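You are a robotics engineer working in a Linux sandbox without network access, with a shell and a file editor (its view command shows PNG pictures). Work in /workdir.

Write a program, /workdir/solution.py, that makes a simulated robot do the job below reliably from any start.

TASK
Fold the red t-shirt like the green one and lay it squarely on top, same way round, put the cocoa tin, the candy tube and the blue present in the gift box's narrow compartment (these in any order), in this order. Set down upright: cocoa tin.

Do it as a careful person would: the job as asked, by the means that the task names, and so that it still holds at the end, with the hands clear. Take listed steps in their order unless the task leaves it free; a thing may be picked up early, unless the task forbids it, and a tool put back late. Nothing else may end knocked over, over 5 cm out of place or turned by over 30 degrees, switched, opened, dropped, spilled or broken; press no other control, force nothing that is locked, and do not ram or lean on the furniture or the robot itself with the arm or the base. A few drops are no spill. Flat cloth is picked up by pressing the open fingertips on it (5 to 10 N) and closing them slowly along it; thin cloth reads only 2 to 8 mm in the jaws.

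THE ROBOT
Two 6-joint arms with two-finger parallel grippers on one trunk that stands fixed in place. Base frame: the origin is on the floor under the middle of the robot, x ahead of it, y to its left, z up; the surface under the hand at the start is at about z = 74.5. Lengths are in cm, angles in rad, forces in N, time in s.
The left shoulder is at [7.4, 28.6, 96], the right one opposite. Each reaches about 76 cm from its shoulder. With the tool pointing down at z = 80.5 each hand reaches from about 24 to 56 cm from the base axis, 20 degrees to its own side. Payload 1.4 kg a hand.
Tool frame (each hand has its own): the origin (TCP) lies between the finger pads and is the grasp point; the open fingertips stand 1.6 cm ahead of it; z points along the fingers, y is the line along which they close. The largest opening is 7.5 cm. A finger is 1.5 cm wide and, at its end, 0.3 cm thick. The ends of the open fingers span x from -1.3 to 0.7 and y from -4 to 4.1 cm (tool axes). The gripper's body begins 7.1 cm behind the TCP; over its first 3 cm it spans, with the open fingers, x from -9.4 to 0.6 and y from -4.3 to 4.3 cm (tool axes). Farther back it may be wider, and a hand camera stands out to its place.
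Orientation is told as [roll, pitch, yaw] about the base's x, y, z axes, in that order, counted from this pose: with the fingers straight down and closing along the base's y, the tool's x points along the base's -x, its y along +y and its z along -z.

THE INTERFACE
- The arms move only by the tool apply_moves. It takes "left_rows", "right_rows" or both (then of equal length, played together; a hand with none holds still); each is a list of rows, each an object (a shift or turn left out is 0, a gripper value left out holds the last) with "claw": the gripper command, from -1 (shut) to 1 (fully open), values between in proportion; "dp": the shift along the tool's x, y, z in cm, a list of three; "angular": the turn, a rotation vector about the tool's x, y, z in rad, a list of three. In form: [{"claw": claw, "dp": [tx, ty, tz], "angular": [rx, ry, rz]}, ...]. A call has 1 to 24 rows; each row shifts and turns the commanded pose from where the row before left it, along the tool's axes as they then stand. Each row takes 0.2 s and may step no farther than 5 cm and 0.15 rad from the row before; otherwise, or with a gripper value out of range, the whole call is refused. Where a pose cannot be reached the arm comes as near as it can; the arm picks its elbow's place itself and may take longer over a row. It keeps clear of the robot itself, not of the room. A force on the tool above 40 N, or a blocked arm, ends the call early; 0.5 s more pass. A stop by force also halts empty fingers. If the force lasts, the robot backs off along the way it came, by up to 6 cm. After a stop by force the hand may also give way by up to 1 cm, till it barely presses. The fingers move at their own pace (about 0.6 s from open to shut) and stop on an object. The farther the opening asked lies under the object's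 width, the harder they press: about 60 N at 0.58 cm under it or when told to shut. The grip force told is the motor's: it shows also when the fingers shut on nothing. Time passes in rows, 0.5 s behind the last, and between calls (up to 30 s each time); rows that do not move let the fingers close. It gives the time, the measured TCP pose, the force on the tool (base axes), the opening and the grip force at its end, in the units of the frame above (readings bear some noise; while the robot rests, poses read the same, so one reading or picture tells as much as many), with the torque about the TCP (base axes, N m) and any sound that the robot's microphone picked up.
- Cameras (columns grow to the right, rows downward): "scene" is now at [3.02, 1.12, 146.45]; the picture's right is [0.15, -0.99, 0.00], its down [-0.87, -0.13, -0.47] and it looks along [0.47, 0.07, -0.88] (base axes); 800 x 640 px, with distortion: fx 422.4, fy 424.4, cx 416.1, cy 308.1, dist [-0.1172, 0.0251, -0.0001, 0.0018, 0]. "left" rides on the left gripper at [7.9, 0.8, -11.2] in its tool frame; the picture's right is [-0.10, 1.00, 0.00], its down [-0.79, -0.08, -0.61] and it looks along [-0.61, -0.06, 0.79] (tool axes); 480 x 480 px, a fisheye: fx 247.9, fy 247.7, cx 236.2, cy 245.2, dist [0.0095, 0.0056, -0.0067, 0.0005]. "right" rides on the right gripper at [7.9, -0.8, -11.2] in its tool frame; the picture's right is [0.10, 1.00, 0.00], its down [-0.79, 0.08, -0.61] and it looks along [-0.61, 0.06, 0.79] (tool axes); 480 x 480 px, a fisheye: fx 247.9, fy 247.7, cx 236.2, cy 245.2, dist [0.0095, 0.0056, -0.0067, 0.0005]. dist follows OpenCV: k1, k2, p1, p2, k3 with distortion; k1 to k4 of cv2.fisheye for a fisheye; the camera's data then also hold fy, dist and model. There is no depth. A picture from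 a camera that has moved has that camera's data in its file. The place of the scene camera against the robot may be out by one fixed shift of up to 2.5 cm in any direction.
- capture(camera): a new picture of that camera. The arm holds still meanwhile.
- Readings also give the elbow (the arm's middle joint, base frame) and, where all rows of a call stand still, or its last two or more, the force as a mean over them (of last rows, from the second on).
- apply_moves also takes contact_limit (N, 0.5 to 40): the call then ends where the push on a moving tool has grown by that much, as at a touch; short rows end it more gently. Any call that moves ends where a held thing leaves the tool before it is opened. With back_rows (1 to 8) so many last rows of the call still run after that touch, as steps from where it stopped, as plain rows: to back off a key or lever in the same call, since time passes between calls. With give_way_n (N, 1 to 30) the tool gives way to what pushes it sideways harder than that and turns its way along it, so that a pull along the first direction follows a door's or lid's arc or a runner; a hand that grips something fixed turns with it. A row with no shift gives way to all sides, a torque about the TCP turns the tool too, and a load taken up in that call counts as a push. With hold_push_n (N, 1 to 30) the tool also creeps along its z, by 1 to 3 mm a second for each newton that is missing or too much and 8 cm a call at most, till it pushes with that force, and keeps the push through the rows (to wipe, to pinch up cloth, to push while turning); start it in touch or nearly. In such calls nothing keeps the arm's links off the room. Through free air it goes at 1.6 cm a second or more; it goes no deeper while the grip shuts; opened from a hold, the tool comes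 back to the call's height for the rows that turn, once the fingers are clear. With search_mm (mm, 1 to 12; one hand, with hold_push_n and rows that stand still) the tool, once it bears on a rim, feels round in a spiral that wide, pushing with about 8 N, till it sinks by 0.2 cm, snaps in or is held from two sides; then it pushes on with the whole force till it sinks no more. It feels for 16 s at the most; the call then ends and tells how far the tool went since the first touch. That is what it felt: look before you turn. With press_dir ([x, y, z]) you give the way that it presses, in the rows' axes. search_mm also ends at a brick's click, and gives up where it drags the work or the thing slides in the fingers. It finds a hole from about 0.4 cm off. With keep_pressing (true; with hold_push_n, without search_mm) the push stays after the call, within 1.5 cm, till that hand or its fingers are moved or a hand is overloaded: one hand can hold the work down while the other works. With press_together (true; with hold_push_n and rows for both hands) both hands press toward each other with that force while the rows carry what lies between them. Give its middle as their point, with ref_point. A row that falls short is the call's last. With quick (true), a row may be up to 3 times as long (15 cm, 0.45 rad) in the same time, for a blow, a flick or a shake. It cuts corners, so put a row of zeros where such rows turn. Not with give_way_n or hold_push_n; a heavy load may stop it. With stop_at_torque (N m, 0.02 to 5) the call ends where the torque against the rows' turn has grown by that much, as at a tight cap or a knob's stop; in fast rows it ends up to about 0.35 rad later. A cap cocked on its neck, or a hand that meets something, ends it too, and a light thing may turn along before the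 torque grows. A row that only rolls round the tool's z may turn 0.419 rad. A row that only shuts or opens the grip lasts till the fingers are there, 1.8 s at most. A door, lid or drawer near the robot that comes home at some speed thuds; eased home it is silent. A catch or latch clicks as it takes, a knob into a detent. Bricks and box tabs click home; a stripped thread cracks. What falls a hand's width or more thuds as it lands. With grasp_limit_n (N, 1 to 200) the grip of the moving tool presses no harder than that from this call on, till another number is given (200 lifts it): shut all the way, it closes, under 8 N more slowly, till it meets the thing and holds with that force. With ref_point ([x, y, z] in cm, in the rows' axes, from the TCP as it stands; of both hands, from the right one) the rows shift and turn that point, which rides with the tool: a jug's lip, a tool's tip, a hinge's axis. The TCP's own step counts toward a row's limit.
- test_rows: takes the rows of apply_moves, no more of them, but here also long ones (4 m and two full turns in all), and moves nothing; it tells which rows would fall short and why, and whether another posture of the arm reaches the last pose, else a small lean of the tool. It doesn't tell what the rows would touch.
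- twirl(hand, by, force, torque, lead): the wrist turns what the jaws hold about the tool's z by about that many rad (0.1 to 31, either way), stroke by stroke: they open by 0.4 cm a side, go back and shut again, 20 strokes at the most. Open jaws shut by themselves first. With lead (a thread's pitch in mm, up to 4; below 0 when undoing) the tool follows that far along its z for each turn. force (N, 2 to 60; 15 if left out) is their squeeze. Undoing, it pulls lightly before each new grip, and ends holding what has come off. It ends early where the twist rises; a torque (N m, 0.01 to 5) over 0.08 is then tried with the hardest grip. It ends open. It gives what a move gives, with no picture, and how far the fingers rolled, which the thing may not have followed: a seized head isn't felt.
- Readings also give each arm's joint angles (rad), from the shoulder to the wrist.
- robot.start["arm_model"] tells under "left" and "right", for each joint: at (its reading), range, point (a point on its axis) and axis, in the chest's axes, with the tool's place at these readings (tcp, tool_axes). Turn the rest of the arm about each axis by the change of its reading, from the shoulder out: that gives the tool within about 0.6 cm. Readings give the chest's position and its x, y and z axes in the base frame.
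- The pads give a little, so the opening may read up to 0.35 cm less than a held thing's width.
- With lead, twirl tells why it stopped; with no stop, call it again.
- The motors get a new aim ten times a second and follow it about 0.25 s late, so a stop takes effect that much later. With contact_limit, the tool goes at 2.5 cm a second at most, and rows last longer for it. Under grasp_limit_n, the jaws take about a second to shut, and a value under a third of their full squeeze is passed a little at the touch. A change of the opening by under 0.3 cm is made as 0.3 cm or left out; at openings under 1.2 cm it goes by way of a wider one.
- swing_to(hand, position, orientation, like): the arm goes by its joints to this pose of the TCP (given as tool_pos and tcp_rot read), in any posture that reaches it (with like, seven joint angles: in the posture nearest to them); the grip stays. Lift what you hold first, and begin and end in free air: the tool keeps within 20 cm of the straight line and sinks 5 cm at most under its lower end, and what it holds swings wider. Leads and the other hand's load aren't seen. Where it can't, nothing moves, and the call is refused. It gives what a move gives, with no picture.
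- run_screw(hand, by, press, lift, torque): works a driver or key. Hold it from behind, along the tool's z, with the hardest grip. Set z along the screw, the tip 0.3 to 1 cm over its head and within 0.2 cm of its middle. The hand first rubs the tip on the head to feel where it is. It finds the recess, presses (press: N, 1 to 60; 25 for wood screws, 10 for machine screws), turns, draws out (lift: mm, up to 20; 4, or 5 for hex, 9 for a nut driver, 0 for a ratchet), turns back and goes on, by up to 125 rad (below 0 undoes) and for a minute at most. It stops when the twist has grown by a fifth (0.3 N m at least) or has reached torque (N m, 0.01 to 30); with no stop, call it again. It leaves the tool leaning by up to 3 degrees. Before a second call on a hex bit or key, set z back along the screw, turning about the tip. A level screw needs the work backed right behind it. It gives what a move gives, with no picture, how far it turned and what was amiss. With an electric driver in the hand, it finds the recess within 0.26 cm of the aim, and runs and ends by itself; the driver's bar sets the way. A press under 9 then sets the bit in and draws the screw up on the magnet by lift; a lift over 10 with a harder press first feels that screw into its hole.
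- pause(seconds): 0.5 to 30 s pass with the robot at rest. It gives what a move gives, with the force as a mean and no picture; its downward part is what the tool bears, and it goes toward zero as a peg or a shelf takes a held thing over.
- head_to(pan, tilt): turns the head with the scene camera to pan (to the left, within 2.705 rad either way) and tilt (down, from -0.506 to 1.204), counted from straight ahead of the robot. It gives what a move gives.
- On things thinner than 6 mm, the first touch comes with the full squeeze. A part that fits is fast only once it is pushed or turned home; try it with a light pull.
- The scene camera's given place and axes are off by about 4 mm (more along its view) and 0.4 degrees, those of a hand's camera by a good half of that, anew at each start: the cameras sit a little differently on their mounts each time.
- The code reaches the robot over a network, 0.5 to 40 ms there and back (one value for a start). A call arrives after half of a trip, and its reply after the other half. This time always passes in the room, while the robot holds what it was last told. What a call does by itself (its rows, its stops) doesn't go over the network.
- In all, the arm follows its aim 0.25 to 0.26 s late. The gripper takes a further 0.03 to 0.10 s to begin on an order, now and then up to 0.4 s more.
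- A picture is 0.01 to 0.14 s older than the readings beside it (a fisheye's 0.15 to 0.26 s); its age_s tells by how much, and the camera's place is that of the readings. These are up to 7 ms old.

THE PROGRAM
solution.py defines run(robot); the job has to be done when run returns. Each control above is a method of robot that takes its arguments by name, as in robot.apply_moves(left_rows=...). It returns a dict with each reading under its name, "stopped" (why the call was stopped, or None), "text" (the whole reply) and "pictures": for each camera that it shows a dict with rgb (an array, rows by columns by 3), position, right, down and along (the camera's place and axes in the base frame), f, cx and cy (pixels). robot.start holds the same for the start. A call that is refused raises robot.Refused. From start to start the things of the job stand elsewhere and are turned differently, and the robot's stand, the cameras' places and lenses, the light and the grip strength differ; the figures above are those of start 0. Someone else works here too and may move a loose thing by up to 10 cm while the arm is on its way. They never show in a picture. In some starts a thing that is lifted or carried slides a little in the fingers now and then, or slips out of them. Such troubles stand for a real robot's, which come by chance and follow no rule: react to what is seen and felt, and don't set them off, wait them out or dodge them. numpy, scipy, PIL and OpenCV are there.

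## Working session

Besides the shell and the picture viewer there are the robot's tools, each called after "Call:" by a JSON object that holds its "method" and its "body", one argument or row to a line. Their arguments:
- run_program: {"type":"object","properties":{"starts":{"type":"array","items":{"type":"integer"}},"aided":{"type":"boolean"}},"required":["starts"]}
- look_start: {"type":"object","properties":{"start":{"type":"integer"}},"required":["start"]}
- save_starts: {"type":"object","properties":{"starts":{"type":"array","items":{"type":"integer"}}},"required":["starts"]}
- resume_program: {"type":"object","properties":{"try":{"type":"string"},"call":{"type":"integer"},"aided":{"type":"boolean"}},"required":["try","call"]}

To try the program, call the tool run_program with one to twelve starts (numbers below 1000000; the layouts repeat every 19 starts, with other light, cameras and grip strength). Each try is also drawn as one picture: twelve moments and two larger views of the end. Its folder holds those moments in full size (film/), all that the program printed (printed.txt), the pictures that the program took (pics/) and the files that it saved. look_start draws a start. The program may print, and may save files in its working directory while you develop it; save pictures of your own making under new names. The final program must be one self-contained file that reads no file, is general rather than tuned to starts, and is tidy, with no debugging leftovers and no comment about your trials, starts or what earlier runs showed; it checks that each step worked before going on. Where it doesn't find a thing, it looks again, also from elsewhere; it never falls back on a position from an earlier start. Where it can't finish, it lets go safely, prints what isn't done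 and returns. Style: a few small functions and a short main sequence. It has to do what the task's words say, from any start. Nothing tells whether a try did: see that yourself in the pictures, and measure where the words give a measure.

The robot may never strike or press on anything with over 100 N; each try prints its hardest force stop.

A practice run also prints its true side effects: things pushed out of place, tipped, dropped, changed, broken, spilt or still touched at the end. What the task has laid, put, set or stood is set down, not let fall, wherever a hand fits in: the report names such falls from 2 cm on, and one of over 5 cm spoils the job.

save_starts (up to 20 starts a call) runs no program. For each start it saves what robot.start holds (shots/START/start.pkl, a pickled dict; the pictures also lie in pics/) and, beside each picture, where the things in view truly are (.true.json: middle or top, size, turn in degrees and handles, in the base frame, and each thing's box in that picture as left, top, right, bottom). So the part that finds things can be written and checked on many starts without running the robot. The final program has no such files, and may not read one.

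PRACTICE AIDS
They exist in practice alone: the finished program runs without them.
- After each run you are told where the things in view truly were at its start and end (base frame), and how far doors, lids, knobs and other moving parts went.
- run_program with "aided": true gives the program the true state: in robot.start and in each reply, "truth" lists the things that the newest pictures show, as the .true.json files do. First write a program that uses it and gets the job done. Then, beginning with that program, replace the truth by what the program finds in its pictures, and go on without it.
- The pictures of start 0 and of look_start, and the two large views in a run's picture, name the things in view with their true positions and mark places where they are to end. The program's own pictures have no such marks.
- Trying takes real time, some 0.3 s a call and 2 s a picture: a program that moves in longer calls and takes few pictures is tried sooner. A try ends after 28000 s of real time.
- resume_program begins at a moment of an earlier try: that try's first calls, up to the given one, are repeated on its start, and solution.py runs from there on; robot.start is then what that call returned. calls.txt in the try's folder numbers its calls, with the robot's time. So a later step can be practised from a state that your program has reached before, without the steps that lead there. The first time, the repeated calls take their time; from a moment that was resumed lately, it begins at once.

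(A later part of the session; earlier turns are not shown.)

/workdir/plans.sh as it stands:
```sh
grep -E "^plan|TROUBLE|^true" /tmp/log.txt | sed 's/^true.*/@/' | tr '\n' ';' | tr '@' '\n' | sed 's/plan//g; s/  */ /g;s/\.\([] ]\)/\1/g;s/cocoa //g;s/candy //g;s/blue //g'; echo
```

Call:
{"method": "run_program", "body": {
  "starts": [0,10,6,7,9,14,3,12,13,15,16,17],
  "aided": true
}}

```text
start 0: the program ran to its end; ended at 191 s after 122 calls; force stops 0; side effects: none; picture: runs/031_start0/film.png
truly, at the start (base frame, cm): red t-shirt middle [45.0, 32.1, 74.7], its own corners (two of the hem, then the upper outer ends) [[21.6, 15.8, 74.7], [22.1, 49.1, 74.7], [56.9, 57.1, 74.8], [56.1, 6.7, 74.8]], the middle of its top edge [65.3, 31.8, 74.7], 100% lying open; cocoa tin middle [37.2, -37.6, 77.5], turned -13.0 degrees; gift box's narrow compartment top [61.1, -13.6, 74.9], turned -89.0 degrees; candy tube middle [28.7, -40.2, 78.2], turned 169.0 degrees; blue present middle [52.3, -39.6, 76.3], turned -17.0 degrees; folded green t-shirt middle [42.9, -13.9, 75.9], turned -89.0 degrees; flat gift box middle [47.8, -13.8, 76.0], turned -89.0 degrees
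truly, at the end (base frame, cm): red t-shirt middle [40.9, -13.6, 78.2], its own corners (two of the hem, then the upper outer ends) [[48.8, -7.9, 77.8], [50.3, -16.1, 77.1], [43.7, -11.3, 77.1], [45.3, -16.3, 77.7]], the middle of its top edge [51.9, -14.2, 77.6], 28% lying open; cocoa tin middle [37.2, -37.6, 77.5], turned -13.0 degrees; gift box's narrow compartment top [61.1, -13.5, 74.9], turned -89.0 degrees; candy tube middle [28.7, -40.2, 78.2], turned 169.0 degrees; blue present middle [52.3, -39.6, 76.3], turned -17.0 degrees; folded green t-shirt middle [42.9, -13.9, 75.9], turned -89.0 degrees; flat gift box middle [47.8, -13.8, 76.0], turned -89.0 degrees
Not done: the gifts

start 10: the program ran to its end; ended at 210 s after 135 calls; force stops 0; side effects: none; picture: runs/031_start10/film.png
truly, at the start (base frame, cm): red t-shirt middle [45.0, 30.3, 74.7], its own corners (two of the hem, then the upper outer ends) [[21.3, 14.4, 74.7], [22.5, 47.7, 74.7], [57.4, 55.1, 74.8], [55.6, 4.7, 74.8]], the middle of its top edge [65.3, 29.6, 74.7], 100% lying open; cocoa tin middle [21.1, -32.1, 77.5], turned 86.0 degrees; gift box's narrow compartment top [48.3, -9.9, 74.9], turned -89.0 degrees; candy tube middle [37.9, -28.5, 78.2], turned 172.0 degrees; blue present middle [46.2, -35.1, 76.3], turned -108.0 degrees; folded green t-shirt middle [30.1, -10.2, 75.9], turned -90.0 degrees; flat gift box middle [35.0, -10.1, 76.0], turned -89.0 degrees
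truly, at the end (base frame, cm): red t-shirt middle [28.2, -9.6, 78.1], its own corners (two of the hem, then the upper outer ends) [[36.0, -3.0, 78.1], [36.4, -13.7, 77.3], [32.8, -8.4, 77.1], [32.4, -9.3, 77.5]], the middle of its top edge [38.3, -10.1, 77.1], 30% lying open; cocoa tin middle [21.1, -32.1, 77.5], turned 86.0 degrees; gift box's narrow compartment top [48.3, -9.9, 74.9], turned -89.0 degrees; candy tube middle [37.9, -28.5, 78.2], turned 172.0 degrees; blue present middle [46.2, -35.1, 76.3], turned -108.0 degrees; folded green t-shirt middle [30.1, -10.2, 75.9], turned -90.0 degrees; flat gift box middle [35.0, -10.1, 76.0], turned -89.0 degrees
Not done: the gifts

start 6: the program ran to its end; ended at 216 s after 136 calls; force stops 0; side effects: none; picture: runs/031_start6/film.png
truly, at the start (base frame, cm): red t-shirt middle [48.3, 29.6, 74.7], its own corners (two of the hem, then the upper outer ends) [[22.6, 17.3, 74.7], [28.5, 50.1, 74.7], [64.1, 52.4, 74.8], [55.1, 2.7, 74.8]], the middle of its top edge [68.3, 26.0, 74.7], 100% lying open; cocoa tin middle [29.7, -40.2, 77.5], turned 3.0 degrees; gift box's narrow compartment top [55.5, -14.9, 74.9], turned -95.0 degrees; candy tube middle [35.6, -32.3, 78.2], turned 63.0 degrees; blue present middle [51.0, -41.0, 76.3], turned -109.0 degrees; folded green t-shirt middle [37.4, -13.3, 75.9], turned -96.0 degrees; flat gift box middle [42.3, -13.7, 76.0], turned -95.0 degrees
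truly, at the end (base frame, cm): red t-shirt middle [36.7, -12.8, 78.2], its own corners (two of the hem, then the upper outer ends) [[46.5, -10.0, 77.6], [46.6, -16.0, 77.1], [37.7, -11.0, 77.1], [37.2, -14.0, 77.9]], the middle of its top edge [47.1, -14.8, 77.2], 29% lying open; cocoa tin middle [29.7, -40.2, 77.5], turned 3.0 degrees; gift box's narrow compartment top [55.5, -14.9, 74.9], turned -95.0 degrees; candy tube middle [35.6, -32.3, 78.2], turned 63.0 degrees; blue present middle [51.0, -41.0, 76.3], turned -109.0 degrees; folded green t-shirt middle [37.6, -12.3, 75.9], turned -93.0 degrees; flat gift box middle [42.3, -13.7, 76.0], turned -95.0 degrees
Not done: the gifts

start 7: the program ran to its end; ended at 204 s after 130 calls; force stops 0; side effects: none; picture: runs/031_start7/film.png
truly, at the start (base frame, cm): red t-shirt middle [47.9, 31.0, 74.7], its own corners (two of the hem, then the upper outer ends) [[22.7, 17.7, 74.7], [27.2, 50.7, 74.7], [62.7, 54.5, 74.8], [55.9, 4.5, 74.8]], the middle of its top edge [68.0, 28.3, 74.7], 100% lying open; cocoa tin middle [24.0, -39.3, 77.5], turned 88.0 degrees; gift box's narrow compartment top [54.0, -17.9, 74.9], turned -87.0 degrees; candy tube middle [39.7, -40.9, 78.2], turned 132.0 degrees; blue present middle [48.9, -38.9, 76.3], turned -140.0 degrees; folded green t-shirt middle [35.8, -19.1, 75.9], turned -87.0 degrees; flat gift box middle [40.7, -18.7, 76.0], turned -87.0 degrees
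truly, at the end (base frame, cm): red t-shirt middle [33.5, -18.7, 78.2], its own corners (two of the hem, then the upper outer ends) [[42.5, -12.2, 77.7], [39.5, -21.7, 77.1], [36.0, -17.5, 77.1], [39.1, -18.2, 77.1]], the middle of its top edge [43.0, -20.2, 77.1], 29% lying open; cocoa tin middle [24.0, -39.3, 77.5], turned 88.0 degrees; gift box's narrow compartment top [54.0, -17.9, 74.9], turned -87.0 degrees; candy tube middle [39.7, -40.9, 78.2], turned 132.0 degrees; blue present middle [48.9, -38.9, 76.3], turned -140.0 degrees; folded green t-shirt middle [35.9, -19.0, 75.9], turned -87.0 degrees; flat gift box middle [40.7, -18.7, 76.0], turned -87.0 degrees
Not done: the gifts

start 9: the program ran to its end; ended at 207 s after 129 calls; force stops 0; side effects: none; picture: runs/031_start9/film.png
truly, at the start (base frame, cm): red t-shirt middle [52.1, 31.6, 74.7], its own corners (two of the hem, then the upper outer ends) [[31.5, 11.9, 74.7], [26.9, 44.9, 74.7], [60.0, 58.1, 74.8], [66.9, 8.2, 74.8]], the middle of its top edge [72.2, 34.4, 74.7], 100% lying open; cocoa tin middle [33.7, -32.9, 77.5], turned -52.0 degrees; gift box's narrow compartment top [64.0, -11.3, 74.9], turned -95.0 degrees; candy tube middle [54.4, -32.6, 78.2], turned 80.0 degrees; blue present middle [47.0, -31.7, 76.3], turned 43.0 degrees; folded green t-shirt middle [45.9, -9.7, 75.9], turned -96.0 degrees; flat gift box middle [50.8, -10.1, 76.0], turned -95.0 degrees
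truly, at the end (base frame, cm): red t-shirt middle [43.9, -10.1, 78.3], its own corners (two of the hem, then the upper outer ends) [[40.2, -15.8, 78.6], [41.8, -6.7, 77.1], [51.3, -6.5, 77.1], [49.3, -11.7, 77.5]], the middle of its top edge [55.6, -8.0, 77.1], 29% lying open; cocoa tin middle [33.7, -32.9, 77.5], turned -52.0 degrees; gift box's narrow compartment top [64.0, -11.3, 74.9], turned -95.0 degrees; candy tube middle [54.4, -32.6, 78.2], turned 80.0 degrees; blue present middle [47.0, -31.7, 76.3], turned 43.0 degrees
Not done: the gifts

start 14: the program ran to its end; ended at 189 s after 120 calls; force stops 1, the hardest at 40 N; side effects: none; picture: runs/031_start14/film.png
truly, at the start (base frame, cm): red t-shirt middle [54.1, 32.3, 74.7], its own corners (two of the hem, then the upper outer ends) [[30.1, 16.9, 74.7], [31.9, 50.1, 74.7], [66.9, 56.8, 74.8], [64.2, 6.4, 74.8]], the middle of its top edge [74.4, 31.2, 74.7], 100% lying open; cocoa tin middle [53.6, -35.0, 77.5], turned 94.0 degrees; gift box's narrow compartment top [68.0, -10.5, 74.9], turned -83.0 degrees; candy tube middle [29.4, -20.3, 78.2], turned 56.0 degrees; blue present middle [31.1, -31.9, 76.3], turned -124.0 degrees; folded green t-shirt middle [50.0, -12.7, 75.9], turned -84.0 degrees; flat gift box middle [54.9, -12.1, 76.0], turned -83.0 degrees
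truly, at the end (base frame, cm): red t-shirt middle [49.0, -12.2, 78.3], its own corners (two of the hem, then the upper outer ends) [[53.2, -6.8, 78.9], [54.6, -12.4, 78.4], [53.2, -9.6, 77.4], [53.9, -14.1, 78.9]], the middle of its top edge [58.7, -10.7, 77.1], 27% lying open; cocoa tin middle [53.6, -35.0, 77.5], turned 94.0 degrees; gift box's narrow compartment top [68.0, -10.5, 74.9], turned -83.0 degrees; candy tube middle [29.4, -20.3, 78.2], turned 56.0 degrees; blue present middle [31.1, -31.9, 76.3], turned -124.0 degrees
Not done: the gifts

start 3: the program ran to its end; ended at 192 s after 123 calls; force stops 0; side effects: none; picture: runs/031_start3/film.png
truly, at the start (base frame, cm): red t-shirt middle [54.9, 36.4, 74.7], its own corners (two of the hem, then the upper outer ends) [[33.8, 17.2, 74.7], [30.0, 50.3, 74.7], [63.5, 62.7, 74.8], [69.2, 12.6, 74.8]], the middle of its top edge [75.1, 38.7, 74.7], 100% lying open; cocoa tin middle [51.3, -30.1, 77.5], turned 14.0 degrees; gift box's narrow compartment top [59.5, -9.4, 74.9], turned -91.0 degrees; candy tube middle [27.5, -27.6, 78.2], turned -157.0 degrees; blue present middle [37.7, -34.1, 76.3], turned -26.0 degrees; folded green t-shirt middle [41.4, -9.1, 75.9], turned -91.0 degrees; flat gift box middle [46.3, -9.2, 76.0], turned -91.0 degrees
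truly, at the end (base frame, cm): red t-shirt middle [39.5, -9.6, 78.1], its own corners (two of the hem, then the upper outer ends) [[47.6, -4.3, 77.9], [49.0, -12.6, 77.1], [42.3, -7.9, 77.1], [42.3, -11.2, 77.5]], the middle of its top edge [49.8, -10.7, 78.3], 29% lying open; cocoa tin middle [51.3, -30.1, 77.5], turned 14.0 degrees; gift box's narrow compartment top [59.5, -9.3, 74.9], turned -91.0 degrees; candy tube middle [27.5, -27.6, 78.2], turned -157.0 degrees; blue present middle [37.7, -34.1, 76.3], turned -26.0 degrees; folded green t-shirt middle [41.4, -9.1, 75.9], turned -91.0 degrees
Not done: the gifts

start 12: the program ran to its end; ended at 194 s after 124 calls; force stops 0; side effects: none; picture: runs/031_start12/film.png
truly, at the start (base frame, cm): red t-shirt middle [57.6, 34.0, 74.7], its own corners (two of the hem, then the upper outer ends) [[33.2, 19.3, 74.7], [35.8, 52.5, 74.7], [71.0, 58.3, 74.8], [67.1, 8.0, 74.8]], the middle of its top edge [77.8, 32.5, 74.7], 100% lying open; cocoa tin middle [33.1, -38.5, 77.5], turned 88.0 degrees; gift box's narrow compartment top [66.2, -15.6, 74.9], turned -79.0 degrees; candy tube middle [39.5, -41.2, 78.2], turned 111.0 degrees; blue present middle [53.7, -40.6, 76.3], turned 122.0 degrees; folded green t-shirt middle [48.4, -19.1, 75.9], turned -79.0 degrees; flat gift box middle [53.2, -18.1, 76.0], turned -79.0 degrees
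truly, at the end (base frame, cm): red t-shirt middle [45.7, -18.8, 78.0], its own corners (two of the hem, then the upper outer ends) [[53.3, -12.6, 77.8], [57.4, -23.6, 77.1], [46.6, -17.7, 77.1], [50.5, -20.3, 77.3]], the middle of its top edge [55.9, -17.0, 77.1], 30% lying open; cocoa tin middle [33.1, -38.5, 77.5], turned 88.0 degrees; gift box's narrow compartment top [66.2, -15.4, 74.9], turned -79.0 degrees; candy tube middle [39.5, -41.2, 78.2], turned 111.0 degrees; blue present middle [53.7, -40.6, 76.3], turned 122.0 degrees; folded green t-shirt middle [48.4, -18.8, 75.9], turned -79.0 degrees
Not done: the gifts

start 13: the program ran to its end; ended at 193 s after 124 calls; force stops 1, the hardest at 40 N; side effects: none; picture: runs/031_start13/film.png
truly, at the start (base frame, cm): red t-shirt middle [52.5, 29.9, 74.7], its own corners (two of the hem, then the upper outer ends) [[29.9, 12.5, 74.7], [28.8, 45.8, 74.7], [63.2, 55.5, 74.8], [64.8, 5.1, 74.8]], the middle of its top edge [72.8, 30.6, 74.7], 100% lying open; cocoa tin middle [30.6, -29.6, 77.5], turned -38.0 degrees; gift box's narrow compartment top [57.6, -7.7, 74.9], turned -91.0 degrees; candy tube middle [41.5, -25.8, 78.2], turned -18.0 degrees; blue present middle [48.4, -25.4, 76.3], turned -111.0 degrees; folded green t-shirt middle [39.5, -7.3, 75.9], turned -92.0 degrees; flat gift box middle [44.4, -7.3, 76.0], turned -91.0 degrees
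truly, at the end (base frame, cm): red t-shirt middle [38.0, -7.9, 78.1], its own corners (two of the hem, then the upper outer ends) [[48.3, -5.9, 77.1], [47.1, -12.0, 77.1], [41.8, -6.0, 77.1], [43.3, -10.3, 78.0]], the middle of its top edge [48.4, -8.0, 77.2], 29% lying open; cocoa tin middle [30.6, -29.6, 77.5], turned -38.0 degrees; gift box's narrow compartment top [57.6, -7.7, 74.9], turned -91.0 degrees; candy tube middle [41.5, -25.8, 78.2], turned -18.0 degrees; blue present middle [48.4, -25.4, 76.3], turned -111.0 degrees; folded green t-shirt middle [39.5, -7.3, 75.9], turned -92.0 degrees
Not done: the gifts

start 15: the program ran to its end; ended at 192 s after 123 calls; force stops 0; side effects: none; picture: runs/031_start15/film.png
truly, at the start (base frame, cm): red t-shirt middle [52.0, 33.0, 74.7], its own corners (two of the hem, then the upper outer ends) [[26.9, 19.5, 74.7], [31.2, 52.5, 74.7], [66.6, 56.6, 74.8], [60.1, 6.5, 74.8]], the middle of its top edge [72.1, 30.4, 74.7], 100% lying open; cocoa tin middle [50.7, -32.7, 77.5], turned -89.0 degrees; gift box's narrow compartment top [60.1, -13.5, 74.9], turned -89.0 degrees; candy tube middle [39.4, -33.3, 78.2], turned 152.0 degrees; blue present middle [30.5, -30.9, 76.3], turned 41.0 degrees; folded green t-shirt middle [42.0, -13.7, 75.9], turned -90.0 degrees; flat gift box middle [46.9, -13.6, 76.0], turned -89.0 degrees
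truly, at the end (base frame, cm): red t-shirt middle [40.6, -14.0, 78.2], its own corners (two of the hem, then the upper outer ends) [[48.2, -9.2, 77.6], [49.6, -14.7, 77.1], [42.1, -10.3, 77.1], [46.1, -13.9, 78.1]], the middle of its top edge [51.4, -14.0, 77.1], 29% lying open; cocoa tin middle [50.7, -32.7, 77.5], turned -89.0 degrees; gift box's narrow compartment top [60.1, -13.5, 74.9], turned -89.0 degrees; candy tube middle [39.4, -33.3, 78.2], turned 152.0 degrees; blue present middle [30.5, -30.9, 76.3], turned 41.0 degrees; folded green t-shirt middle [42.0, -13.7, 75.9], turned -90.0 degrees; flat gift box middle [46.9, -13.6, 76.0], turned -89.0 degrees
Not done: the gifts

start 16: the program ran to its end; ended at 209 s after 128 calls; force stops 0; side effects: none; picture: runs/031_start16/film.png
truly, at the start (base frame, cm): red t-shirt middle [53.6, 21.2, 74.7], its own corners (two of the hem, then the upper outer ends) [[32.2, 2.3, 74.7], [28.9, 35.4, 74.7], [62.5, 47.4, 74.8], [67.5, -2.8, 74.8]], the middle of its top edge [73.8, 23.2, 74.7], 100% lying open; cocoa tin middle [33.8, -44.0, 77.5], turned 58.0 degrees; gift box's narrow compartment top [65.6, -24.5, 74.9], turned -104.0 degrees; candy tube middle [56.2, -45.7, 78.2], turned -141.0 degrees; blue present middle [43.4, -45.0, 76.3], turned -163.0 degrees; folded green t-shirt middle [47.9, -20.2, 75.9], turned -104.0 degrees; flat gift box middle [52.7, -21.4, 76.0], turned -104.0 degrees
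truly, at the end (base frame, cm): red t-shirt middle [44.6, -19.8, 78.5], its own corners (two of the hem, then the upper outer ends) [[43.2, -23.3, 78.2], [42.7, -18.1, 77.1], [50.7, -17.4, 77.1], [49.3, -21.3, 77.5]], the middle of its top edge [54.8, -21.9, 77.1], 27% lying open; cocoa tin middle [33.8, -44.0, 77.5], turned 58.0 degrees; gift box's narrow compartment top [65.6, -24.5, 74.9], turned -104.0 degrees; candy tube middle [56.2, -45.7, 78.2], turned -141.0 degrees; blue present middle [43.4, -45.0, 76.3], turned -163.0 degrees; folded green t-shirt middle [47.9, -20.2, 75.9], turned -104.0 degrees
Not done: the gifts

start 17: the program ran to its end; ended at 178 s after 117 calls; force stops 0; side effects: none; picture: runs/031_start17/film.png
truly, at the start (base frame, cm): red t-shirt middle [55.4, 35.1, 74.7], its own corners (two of the hem, then the upper outer ends) [[33.5, 16.9, 74.7], [31.1, 50.1, 74.7], [65.1, 61.1, 74.8], [68.7, 10.8, 74.8]], the middle of its top edge [75.6, 36.6, 74.7], 100% lying open; cocoa tin middle [42.6, -30.1, 77.5], turned 56.0 degrees; gift box's narrow compartment top [59.6, -12.2, 74.9], turned -92.0 degrees; candy tube middle [54.2, -30.5, 78.2], turned -54.0 degrees; blue present middle [31.0, -30.8, 76.3], turned -25.0 degrees; folded green t-shirt middle [41.5, -11.6, 75.9], turned -92.0 degrees; flat gift box middle [46.4, -11.7, 76.0], turned -92.0 degrees
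truly, at the end (base frame, cm): red t-shirt middle [39.9, -10.9, 78.1], its own corners (two of the hem, then the upper outer ends) [[49.2, -6.7, 77.6], [50.1, -15.4, 77.1], [42.1, -7.9, 77.1], [41.8, -11.1, 77.4]], the middle of its top edge [50.4, -12.3, 78.6], 28% lying open; cocoa tin middle [42.6, -30.1, 77.5], turned 56.0 degrees; gift box's narrow compartment top [59.6, -12.1, 74.9], turned -92.0 degrees; candy tube middle [54.2, -30.5, 78.2], turned -54.0 degrees; blue present middle [31.0, -30.8, 76.3], turned -25.0 degrees; folded green t-shirt middle [41.5, -11.5, 75.9], turned -92.0 degrees
Not done: the gifts
```

```bash
cd /workdir && mkdir -p old/031 && cp p*.py main*.py old/031/; python3 sum.py 031; for d in $(ls -d runs/031_* | sort -t t -k3 -n); do echo $d $(grep -E "^(short|more|off|edges)" $d/log.txt | tr '\n' ' '); done; python3 fin.py v/f.png 6 10 79.5 $(ls -d runs/031_* | sort -t t -k3 -n)
```

```text
  0 -11.0,  8.8 -12.2, -8.6   8.1, -8.9   8.0, 10.0 n  9.0,-0.5 81.0 | 20.5 -8.4..-8.0 | 0.22, 0.21 0.22 0.62 0.69
  3 -10.4,  8.6 -11.5,-10.3   7.1,-10.3   7.3,  9.3 n  8.4,-1.5 80.5 | 22.5 -8.8..-8.7 | 0.22, 0.29 0.22 0.4 0.79
  6  -9.4,  8.9  -8.9,-10.3   8.9,-10.9   9.4,  7.8 n  9.6,-2.0 81.0 | 21.3 -8.7..-8.4 | 0.22, 0.22 0.22 0.64 0.59
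  7 -11.0,  9.0 -12.2, -9.1   5.7,-11.2   8.1,  9.1 n  7.0,-1.6 80.5 | 21.1 -8.9..-9.0 | 0.24, 0.22 0.22 0.58 0.77
  9 -10.7,  6.8  -6.9, -9.1  11.5, -8.8   6.4, 11.7 n  9.5, 2.7 81.1 | 21.9 -7.5..-8.1 | 0.23, 0.3 0.15 0.3 0.65
 10 -11.3,  9.5 -11.6, -8.7   7.5,-11.1   6.1, 11.9 n  8.2, 0.1 80.3 | 21.9 -9.1..-8.4 | 0.24, 0.2 0.22 0.68 0.81
 12 -11.9,  9.4 -12.7, -9.1   8.3, -9.2   7.6,  9.7 n  7.7, 0.3 80.7 | 21.8 -8.9..-8.3 | 0.23, 0.19 0.23 0.73 0.59
 13 -11.1,  7.3 -12.3, -9.3   8.3, -9.9   7.7,  9.9 n  8.9,-0.4 80.1 | 21.4 -7.5..-7.4 | 0.22, 0.22 0.19 0.4 0.43 LAPSE stopped in row 3 (right hand): the force on the tool passed its 
 14 -11.1,  6.8  -9.1, -8.6   9.0, -7.8   8.6,  9.3 n  8.9, 1.1 80.7 | 21.1 -8.3..-8.2 | 0.22, 0.19 0.22 0.42 0.74 LAPSE stopped in row 1 (left hand): the force on the tool passed its l
 15 -10.3,  7.5 -10.1, -9.8   8.9,-10.2   6.4, 10.7 n  9.4,-0.3 80.5 | 21.3 -8.7..-7.3 | 0.22, 0.22 0.22 0.39 0.36
 16  -9.4,  8.9 -10.5, -6.8   8.6, -8.2   8.9,  7.0 n  7.1, 0.0 82.1 | 21.7 -8.6..-8.6 | 0.23, 0.23 0.2 0.33 0.23 0.2 0.46 RETRY pinch RETRY pinch
 17 -10.4,  9.8 -11.7, -8.5   9.3, -9.5   8.2,  9.3 n  8.9,-0.5 80.9 | 22.2 -8.2..-8.7 | 0.23, 0.23 0.23 0.72 0.68
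    -10.8   8.9 -11.6  -9.1   8.4  -9.7   7.8   9.5   8.9  -0.3  80.7
      0.7   1.0   1.7   0.9   1.3   1.1   1.0   1.3   0.9   1.2   0.5
runs/031_start0 short 4.8 short -0.6 more 5.7 off -0.4 tilt 0.0 edges [-12.6 9.1 -9.6 10.5]
runs/031_start3 short -4.2 more 4.2 off -1.4 tilt 0.0 off -0.6 tilt 0.6 edges [-12.4 8.9 -11.4 10.1]
runs/031_start6 short 4.2 short -0.4 more 4.3 off -1.0 tilt 0.0 off 1.1 tilt 0.4 off 0.2 tilt -0.0 edges [-10.5 10.3 -10.2 11. ]
runs/031_start7 short 3.2 short -0.9 more 3.9 off -0.9 tilt 0.0 off -0.0 tilt 0.4 edges [-12.4 8.2 -11. 11.2]
runs/031_start9 short -0.9 more 4.0 off -1.7 tilt 0.0 off -3.1 tilt 0.7 off -1.9 tilt 1.9 edges [-13.3 11.2 -9.8 11.4]
runs/031_start10 short 5.0 short -1.0 more 2.4 off -2.2 tilt 0.0 off -2.1 tilt 0.9 off -0.6 tilt 1.7 edges [-12.2 8.6 -11. 11.5]
runs/031_start12 short -7.9 more 4.0 off -1.3 tilt 0.0 off -1.1 tilt 0.5 edges [-12.8 8.1 -10.3 11.5]
runs/031_start13 short -3.3 more 4.0 off -2.8 tilt 0.0 off -0.7 tilt 1.1 edges [-12.6 9.3 -11.4 9.7]
runs/031_start14 short -4.8 more 4.3 off 0.6 tilt 0.0 edges [-11.1 9.1 -9.3 10.8]
runs/031_start15 short -1.5 more 3.5 off -1.4 tilt 0.0 off 0.0 tilt 0.6 edges [-11.4 9.6 -10.6 10.7]
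runs/031_start16 short -3.3 more 3.9 off -0.8 tilt 0.0 edges [-13. 9. -9.8 10.1]
runs/031_start17 short -6.3 more 2.1 off -0.2 tilt 0.0 edges [-12.2 10. -10.2 10.9]
```

View /workdir/v/f.png

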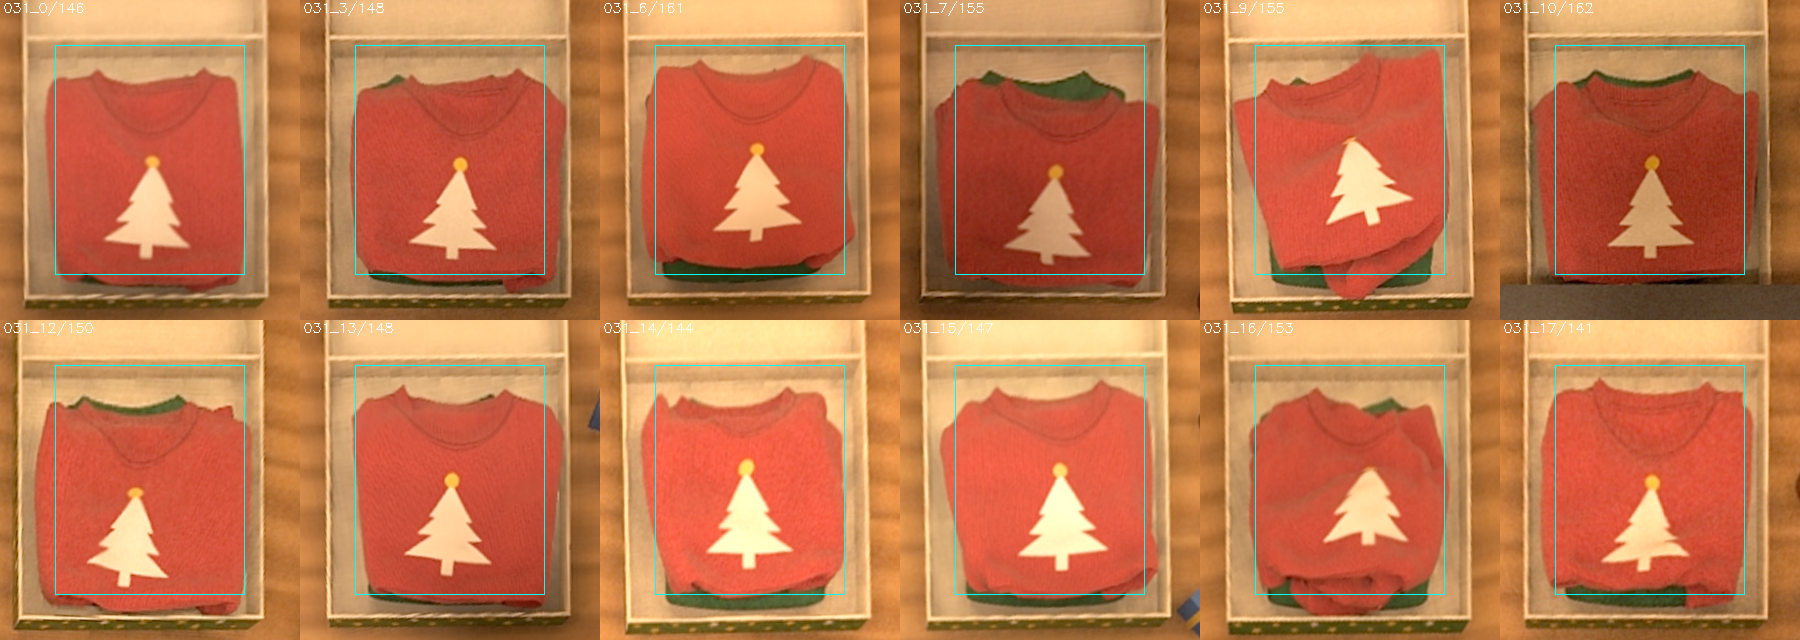

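```bash
cd /workdir && for s in 9 16 15 14 13 3 0 6 7 10 12 17; do echo $s $(grep "^TRUE  " runs/031_start$s/log.txt | sed 's/.*own//' | cut -c1-32 | tr '\n' ' ') $(grep -A1 -E "^shut" runs/031_start$s/log.txt | sed -n '7,8p' | sed 's/t=[0-9]*//; s/array//'| tr '\n' ' '); done; grep -n -E "capture" runs/031_start9/calls.txt | head -20; cat ort.py | head -30
```

```text
9 [[34.6, -16.9], [39.7, 13.9], [ [[35.2, -4.3], [39.0, 14.1], [3 shut l [50.5 21.5 75.4] d[-1. 1.6 -3.8] a[12. 1. 4.] F[ 4. -2. 15.] w 0.30 off [([ 0.4, -1.2])]
16 [[41.2, -13.6], [38.5, 14.7], [ [[40.8, -3.9], [38.3, 14.5], [3 shut l [47.2 13.2 75.4] d[-0.6 1.5 -3.2] a[2. 0. 5.] F[ 3. -3. 13.] w 0.76 off [([ 0.2, -0.9])]
15 [[35.4, -16.5], [37.3, 14.2], [ [[37.1, -5.8], [37.4, 14.4], [3 shut l [51.9 16.6 75.2] d[-1.3 1.7 -2.5] a[5. 7. 5.] F[ 4. -4. 9.] w 0.39 off [([ 0.4, -1.2])]
14 [[35.2, -17.6], [36.8, 13.8], [ [[36.6, -4.7], [36.4, 14.0], [3 shut l [55. 16.5 75. ] d[-1.9 1.4 -2.8] a[10. 15. 5.] F[ 5. -3. 10.] w 0.42 off [([ 0.2, -1.1])]
13 [[37.6, -16.1], [36.0, 15.6], [ [[40.2, -4.0], [35.9, 15.4], [3 shut l [50.7 19.7 75.2] d[-1.2 1.6 -3.7] a[3. 4. 4.] F[-1. -2. 15.] w 0.40 off [([ 0.3, -1.2])]
3 [[36.5, -17.1], [37.9, 14.6], [ [[39.0, -3.8], [37.9, 14.5], [3 shut l [50.1 16.2 75.3] d[-0.7 1.9 -2.7] a[4. 3. 4.] F[ 1. -3. 10.] w 0.40 off [([ 0.1, -1.2])]
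0 [[40.1, -16.4], [43.2, 13.6], [ [[39.1, -4.1], [43.2, 13.5], [3 shut l [51.9 17.6 75.1] d[-1. 1.3 -3.6] a[11. 5. 4.] F[ 4. -3. 14.] w 0.64 off [([ 0.7, -1. ])]
6 [[42.7, -15.9], [40.3, 15.1], [ [[42.4, -4.8], [39.9, 14.9], [3 shut l [47.2 12.4 75.1] d[-0.2 1.2 -2.5] a[ 2. -0. 5.] F[ 5. -5. 10.] w 0.67 off [([-0.1, -1. ])]
7 [[39.4, -17.0], [35.1, 12.1], [ [[38.1, -2.8], [34.8, 11.9], [3 shut l [54. 14.6 75. ] d[-2.3 1.7 -4.1] a[ 1. 14. 5.] F[ 3. -3. 14.] w 0.60 off [([ 0.6, -0.9])]
10 [[39.9, -16.1], [42.9, 12.2], [ [[39.7, -6.1], [42.1, 11.7], [3 shut l [49.1 19. 75.1] d[-1. 1.1 -3.2] a[10. 1. 6.] F[ 4. -3. 12.] w 0.68 off [([ 0.1, -0.4])]
12 [[38.0, -17.0], [37.8, 12.5], [ [[39.0, -3.0], [37.6, 12.3], [3 shut l [54.4 13.6 75.5] d[-2.5 1. -3.9] a[ 6. 16. 6.] F[ 3. -3. 13.] w 0.76 off [([ 0.2, -0.7])]
17 [[38.3, -16.5], [38.0, 15.3], [ [[38.7, -5.1], [37.9, 15.2], [3 shut l [49.4 16.1 75.2] d[-1.1 1.3 -3.4] a[4. 4. 5.] F[ 2. -2. 13.] w 0.76 off [([ 0.3, -1.1])]
4:4 5.3 s capture
6:6 6.8 s capture
10:10 13.3 s capture
12:12 14.4 s capture
22:22 30.1 s capture
24:24 31.3 s capture
33:33 50.4 s capture
36:36 55.4 s capture
46:46 70.2 s capture
54:54 79.6 s capture
57:57 85.0 s capture
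60:60 88.4 s capture
70:70 102.7 s capture
73:73 105.8 s capture
85:85 128.5 s capture
91:91 139.2 s capture
97:97 149.7 s capture
103:103 158.6 s capture
128:128 205.3 s capture
import sys
from tl import *
# ort.py out cols scale x0 x1 y0 y1 z files
out,cols,s=sys.argv[1],int(sys.argv[2]),float(sys.argv[3]); x0,x1,y0,y1,z=map(float,sys.argv[4:9])
ims=[]
for f in sys.argv[9:]:
    im=ortho(load(f),z,(x0,x1),(y0,y1),s)
    im=np.clip(255*(im/255.)**0.7*1.1,0,255).astype(np.uint8)
    cv2.putText(im,f.split('/')[-3][:3]+'_'+f.split('/')[-3][9:]+'/'+f.split('/')[-1][:-4],(20,im.shape[0]-6),0,0.5,(255,255,255),1); ims.append(im)
rows=[np.hstack(ims[i:i+cols]) for i in range(0,len(ims),cols)]
w=max(r.shape[1] for r in rows)
cv2.imwrite(out,np.vstack([np.pad(r,((0,0),(0,w-r.shape[1]),(0,0))) for r in rows]))
```

```bash
cd /workdir && F=""; for s in 9 15 14 3 0 6; do F="$F $(ls runs/031_start$s/pics/*_scene.png | tail -4 | head -1)"; done; for s in 9 15 14 3 0 6; do F="$F $(ls runs/031_start$s/pics/*_scene.png | tail -2 | head -1)"; done; python3 ort.py v/m.png 6 6.5 22 60 0 50 75.5 $F; echo $F | cut -c1-200
```

```text
runs/031_start9/pics/041_scene.png runs/031_start15/pics/040_scene.png runs/031_start14/pics/040_scene.png runs/031_start3/pics/041_scene.png runs/031_start0/pics/047_scene.png runs/031_start6/pics/04
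```

View /workdir/v/m.png

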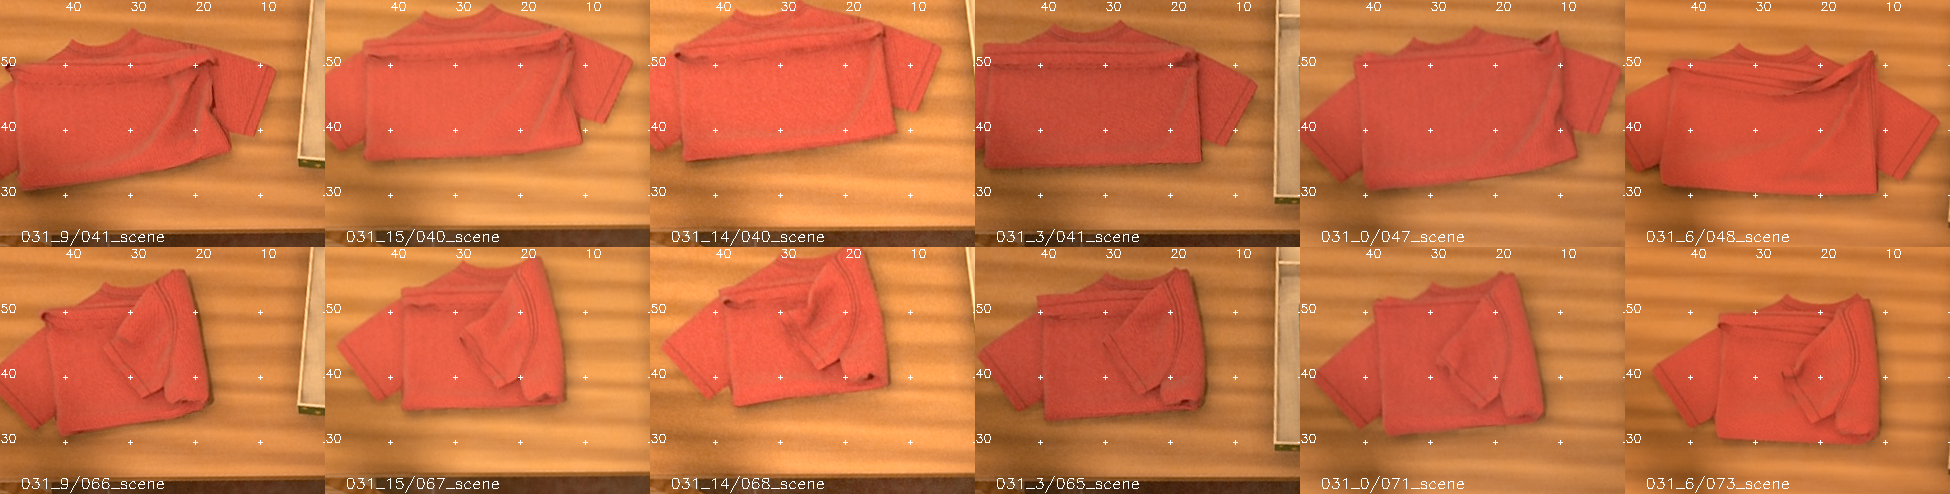

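```bash
cd /workdir && python3 sum.py 031 MID 0 | cut -c1-90; python3 sum.py 031 LAID | cut -c1-90; for s in 7 12 10 0 6 17; do echo $s; grep -E "^(fix|laid)" runs/031_start$s/log.txt | sed -n '6,30p' | cut -c1-170; done; grep -A1 LAPSE runs/031_start1[34]/log.txt | cut -c1-330
```

```text
  0  -8.0, -0.4 -12.4, -8.6  10.7, -7.4   7.7, -2.8 n  9.3,-7.0 98.6 | 20.5 -8.4..-8.0 | 0
  3 -10.2, -1.7 -12.0, -8.4   9.9, -8.7  10.7, -6.4 n  8.8,-7.5 99.7 | 22.5 -8.8..-8.7 | 0
  6  -6.7,  0.1 -11.6, -8.4  11.0, -8.6  11.8, -6.0 n  9.9,-7.6 100.3 | 21.3 -8.7..-8.4 | 
  7  -2.7,  2.1 -12.0, -8.5   4.8,-10.4  10.4, -7.5 n  8.4,-7.5 100.0 | 21.1 -8.9..-9.0 | 
  9 -13.2,  1.1 -10.7, -9.5  10.7, -7.7   1.2,  3.7 n  8.9,-6.9 98.2 | 21.9 -7.5..-8.1 | 0
 10 -12.5, -1.6 -11.9, -9.5  10.2, -6.8   8.0, -5.0 n  7.9,-6.7 100.1 | 21.9 -9.1..-8.4 | 
 12  -3.5,  2.0 -12.8, -6.4   3.9,-12.0  10.3, -7.4 n  8.4,-10.0 99.2 | 21.8 -8.9..-8.3 | 
 13 -10.8, -1.7 -13.1,-10.0   9.7, -8.6   8.9, -5.0 n  8.9,-8.3 97.8 | 21.4 -7.5..-7.4 | 0
 14 -10.4, -4.4 -11.1, -9.9  11.5, -5.8   2.8,  3.1 n  9.9,-5.8 97.6 | 21.1 -8.3..-8.2 | 0
 15  -8.6, -0.5 -12.1,-10.6  10.5, -8.2  11.3, -6.0 n  9.5,-7.1 98.4 | 21.3 -8.7..-7.3 | 0
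 16 -10.2,  5.4 -10.9, -9.0   9.0, -8.2  11.3, -4.5 n  9.3,-4.6 99.0 | 21.7 -8.6..-8.6 | 0
 17  -0.5,  4.4 -11.6, -3.9  -6.5,-10.5  10.6, -7.5 n  9.0,-7.0 100.6 | 22.2 -8.2..-8.7 | 
     -9.4  -0.2 -11.9  -8.8  10.1  -8.4  10.4  -5.5   8.9  -7.0  99.1
      3.8   2.7   0.7   1.7   4.9   1.6   3.3   3.7   0.6   1.2   1.0
  0 -10.5,  7.2 -11.8, -9.1   9.0, -9.1   8.8,  6.7 n  9.2,-1.0 82.3 | 20.5 -8.4..-8.0 | 0
  3  -9.7,  6.6 -11.3,-10.5   8.3,-10.4   8.4,  7.4 n  8.9,-2.2 81.7 | 22.5 -8.8..-8.7 | 0
  6  -9.6,  7.1 -10.2, -8.5   9.4,-10.6  10.1,  5.8 n  9.9,-1.8 82.3 | 21.3 -8.7..-8.4 | 0
  7 -10.0,  7.3 -12.0, -9.5   6.1,-11.6   6.2,  9.4 n  7.7,-2.3 82.0 | 21.1 -8.9..-9.0 | 0
  9 -12.8,  2.1  -8.6, -7.2  11.6, -8.3   7.5,  7.9 n  9.0, 2.5 82.4 | 21.9 -7.5..-8.1 | 0
 10 -11.1,  6.9 -10.5, -8.5   7.8,-11.3   8.2,  8.1 n  8.7, 0.1 81.7 | 21.9 -9.1..-8.4 | 0
 12 -10.6,  7.3 -12.5, -9.0   8.2, -9.5   8.5,  7.6 n  8.5,-1.0 82.2 | 21.8 -8.9..-8.3 | 0
 13 -10.4,  4.8 -12.0, -9.6   8.1,-10.7   9.4,  7.0 n  9.5,-0.8 81.4 | 21.4 -7.5..-7.4 | 0
 14 -10.3,  6.5  -9.4, -8.6   9.8, -7.8  10.6,  5.4 n  9.4, 0.4 81.8 | 21.1 -8.3..-8.2 | 0
 15 -10.0,  6.4  -9.4,-10.5   9.7,-10.1   9.2,  6.4 n  9.5,-1.0 81.5 | 21.3 -8.7..-7.3 | 0
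 16  -9.9,  6.6  -9.1, -7.1   8.8, -8.0  10.1,  5.8 n  7.1, 1.2 83.0 | 21.7 -8.6..-8.6 | 0
 17  -9.2,  7.2 -11.5, -8.0   9.7,-10.0   8.1,  7.4 n  9.1,-1.4 83.0 | 22.2 -8.2..-8.7 | 0
    -10.2   6.8 -10.9  -8.8   8.9 -10.1   8.7   7.2   9.1  -1.0  82.1
      0.9   1.4   1.3   1.1   1.3   1.2   1.2   1.1   0.8   1.4   0.5
7
fix left [-0.4  0.3  0.2] [ 2. -5. -2.] 0.97 257
fix left [0.1 0.  0.2] [ 4. -1. -3.] 1.0 205
fix right [-0.3  1.1 -0.1] [-0. -5.  1.] 1.0 206
fix right [-0.5 -1.8  0.1] [-0.  3. -2.] 1.0 185
fix right [ 0.1 -0.2  0.1] [-0. -3.  1.] 0.81 201
fix right [ 0.1 -0.2  0. ] [-0. -3.  1.] 0.83 224
laid    t=157 l [ 40.8 -11.7  79.4] d[0.6 0.5 1.1] a[ -1.  -6. -35.] F[ 4. -4.  0.] w 0.46 | r [ 26.  -14.4  80.1] d[0.1 0.1 0.1] a[ 15.  21. -24.] F[-1. -3.  0.] w 0.72
12
fix left [ 0.1  1.  -0.7] [ 5. -1.  0.] 1.0 223
fix left [-0.1  0.9 -0.1] [ 2.  0. -1.] 1.0 212
fix right [ 0.4 -0.4  0. ] [-2. -2.  1.] 1.0 222
fix right [ 0.2 -3.2 -0.2] [-2.  2.  0.] 1.0 165
fix right [-0.5 -1.3  0.7] [ 4. -1.  3.] 0.76 204
fix right [-0.7 -1.3  0.8] [ 4. -1.  3.] 0.79 224
laid    t=150 l [ 52.8 -12.3  80.3] d[ 0.3  0.4 -0.5] a[ 10.   2. -48.] F[ 2. -3.  1.] w 0.67 | r [ 39.5 -14.7  80.2] d[-0.7 -1.  -1.3] a[ 27.  36. -24.] F[1. 0. 2.] w 0.
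10
fix left [-0.5 -1.   0.1] [ 0. -6. -1.] 0.98 270
fix left [-0.1 -0.5  0.3] [ 1. -1. -1.] 1.0 310
fix right [0.3 0.7 0.1] [ 1. -2. -2.] 0.99 385
fix right [ 0.5 -2.6 -0. ] [-3.  4. -5.] 1.0 200
fix right [-1.3 -0.4  0.1] [ 3.  2. -1.] 0.88 228
fix right [-1.4 -0.3  0.2] [ 3.  2. -1.] 0.88 266
fix right [-1.4 -0.3  0.2] [ 3.  2. -1.] 0.9 221
laid    t=164 l [35.1 -2.  80. ] d[ 0.6  0.5 -1. ] a[ -2.  -4. -35.] F[-3. -1.  2.] w 0.64 | r [21.1 -6.1 80.2] d[-0.5 -0.4 -0.8] a[ 16.  20. -17.] F[ 2. -2.  1.] w 0.53
0
fix left [-0.3 -0.2 -0.5] [ 1. -2.  1.] 1.0 246
fix left [-1.  -0.4  0. ] [0. 0. 0.] 1.0 298
fix right [-0.  -1.3 -0.3] [-2. -0.  0.] 1.0 220
fix right [-0.2 -3.6 -0. ] [-3.  2. -1.] 1.0 146
fix right [-0.5  0.6 -0.4] [-1.  1.  0.] 0.84 205
laid    t=147 l [49.2 -7.9 80.8] d[-0.1  0.3 -1.5] a[  2.  -1. -42.] F[-2.  1.  1.] w 0.57 | r [32.9 -8.  80.3] d[ 0.1 -0.4  0.1] a[ 21.  23. -29.] F[-0. -1.  0.] w 0.39
6
fix left [-1.4  1.1  0.2] [ 6. -2. -0.] 1.0 240
fix left [-1.1  0.8  0.3] [ 3. -0. -2.] 1.0 305
fix right [-0.8  1.  -0.1] [-1. -3.  1.] 1.0 360
fix right [-0.4 -0.2  0.1] [-2.  1.  1.] 1.0 198
fix right [-0.  -0.2  0.1] [ 1. -2.  2.] 0.9 224
fix right [ 0.  -0.3  0.2] [ 1. -2.  2.] 0.92 204
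fix right [-0.1 -0.1  0.2] [ 1. -2.  1.] 0.93 202
laid    t=173 l [44.4 -8.5 80.1] d[ 0.2  0.5 -1.9] a[-10.  -1. -40.] F[-1. -1.  2.] w 0.56 | r [29.2 -7.7 80.4] d[-0.5 -0.9 -0.6] a[  9.  22. -22.] F[1. 2. 1.] w 0.56
17
fix left [1.2 0.5 0.2] [-1. -3.  0.] 1.0 234
fix left [1.1 0.2 0.1] [-1. -0.  0.] 1.0 327
fix right [0.5 1.7 0.2] [ 1. -5. -1.] 1.0 238
fix right [1.2 0.  0.1] [-1.  1. -3.] 0.95 234
fix right [ 0.2 -0.7  0.4] [ 3. -4. -0.] 0.87 211
laid    t=135 l [46.8 -5.4 80.3] d[ 0.2  0.8 -1.6] a[ -6.  -3. -42.] F[-0. -0.  0.] w 0.68 | r [33.2 -7.2 79.6] d[ 0.2 -0.1  0.6] a[ 15.  25. -23.] F[ 0. -1. -1.] w 0.68
runs/031_start13/log.txt:LAPSE stopped in row 3 (right hand): the force on the tool passed its limit at 40 N (the readings are from after the stop); the commanded pose is now the measured one
runs/031_start13/log.txt-shut    t=117 r [36.8 24.1 76.2] d[-2.6 -2.8 -6.6] a[11. 26. 18.] F[-1. -4. 11.] w 0.43
--
runs/031_start14/log.txt:LAPSE stopped in row 1 (left hand): the force on the tool passed its limit at 40 N (the readings are from after the stop); the commanded pose is now the measured one
runs/031_start14/log.txt-down    t=60 l [47.5  5.2 74.7] d[-0.7  0.5 -2.2] a[-22.   5.   2.] F[1. 0. 6.] w 3.23
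```

```bash
cd /workdir && F=""; for s in 16 7 12 10 13 17; do F="$F $(ls runs/031_start$s/pics/*_scene.png | tail -4 | head -1)"; done; for s in 16 7 12 10 13 17; do F="$F $(ls runs/031_start$s/pics/*_scene.png | tail -2 | head -1)"; done; python3 ort.py v/m.png 6 6.5 22 60 0 50 75.5 $F; grep -A3 -E "^(down)" runs/031_start16/log.txt | sed -n '11,40p' | cut -c1-120; grep -E "widths|there|wiped|upper|aim" runs/031_start16/log.txt | cut -c1-200
```

```text
down    t=91 l [47.2 11.5 75.3] d[-0.6  0.8 -3.2] a[2. 1. 5.] F[-0. -1.  8.] w 5.18
   off [array([ 0.2, -0. ])]
shut    t=94 l [47.2 13.2 75.4] d[-0.6  1.5 -3.2] a[2. 0. 5.] F[ 3. -3. 13.] w 0.76
   off [array([ 0.2, -0.9])]
--
down    t=108 r [32.9 12.7 75.4] d[-1.6 -2.3 -3.7] a[12. 20.  8.] F[-2. -5. 10.] w 5.15
   off [array([0.6, 0.7])]
shut    t=111 r [32.9 14.4 75.4] d[-1.6 -1.7 -3.8] a[13. 19. 11.] F[-2. -6.  9.] w 0.23
   off [array([ 0.7, -0.1])]
--
down    t=119 r [32.2 12.5 75.3] d[-1.  -2.4 -2.6] a[12. 18.  9.] F[-2. -2.  6.] w 5.21
   off [array([-0.1,  0.1])]
shut    t=121 r [32.1 13.6 75.4] d[-1.  -1.1 -2.7] a[12. 16.  9.] F[-3. -5.  6.] w 0.20
   off [array([-0.1, -1.4])]
--
down    t=129 r [32.4 12.9 75.3] d[-0.9 -2.2 -2.5] a[11. 19.  9.] F[-1. -1.  3.] w 5.25
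   off [array([ 0.1, -0.1])]
shut    t=131 r [32.5 14.3 75.5] d[-1.1 -0.7 -2.7] a[12. 18. 10.] F[-3. -6.  7.] w 0.89
   off [array([ 0.3, -1.2])]
   widths [0.23, 0.23]
aim (7.7 21.8 0°)
upper (8.6 20.7 2°)
there   t=33 l [45.4 36.6 76.2] d[-0.1  0.3 -0.9] a[91. -1. 14.] F[-4. -2.  1.] w 0.23 | r [46.3  7.  75.8] d[ 0.6 -0.4  0.6] a[92. 19. -9.] F[0. 1. 0.] w 0.23
wiped   t=41 l [49.  37.1 75.3] d[-0.2 -0.2 -0.8] a[91. -0. 13.] F[-6. -1.  1.] w 2.05 | r [50.5  7.3 77.1] d[-0.1 -0.6 -1. ] a[ 91.  20. -11.] F[-6. -5. -0.] w 1.95
   widths [0.2]
there   t=70 l [38.8 25.6 77.1] d[-0.4 -0.4 -0.5] a[ 15.   1. -38.] F[0. 1. 1.] w 0.17
   widths [0.33]
   widths [0.23]
   widths [0.2]
   widths [0.46]
```

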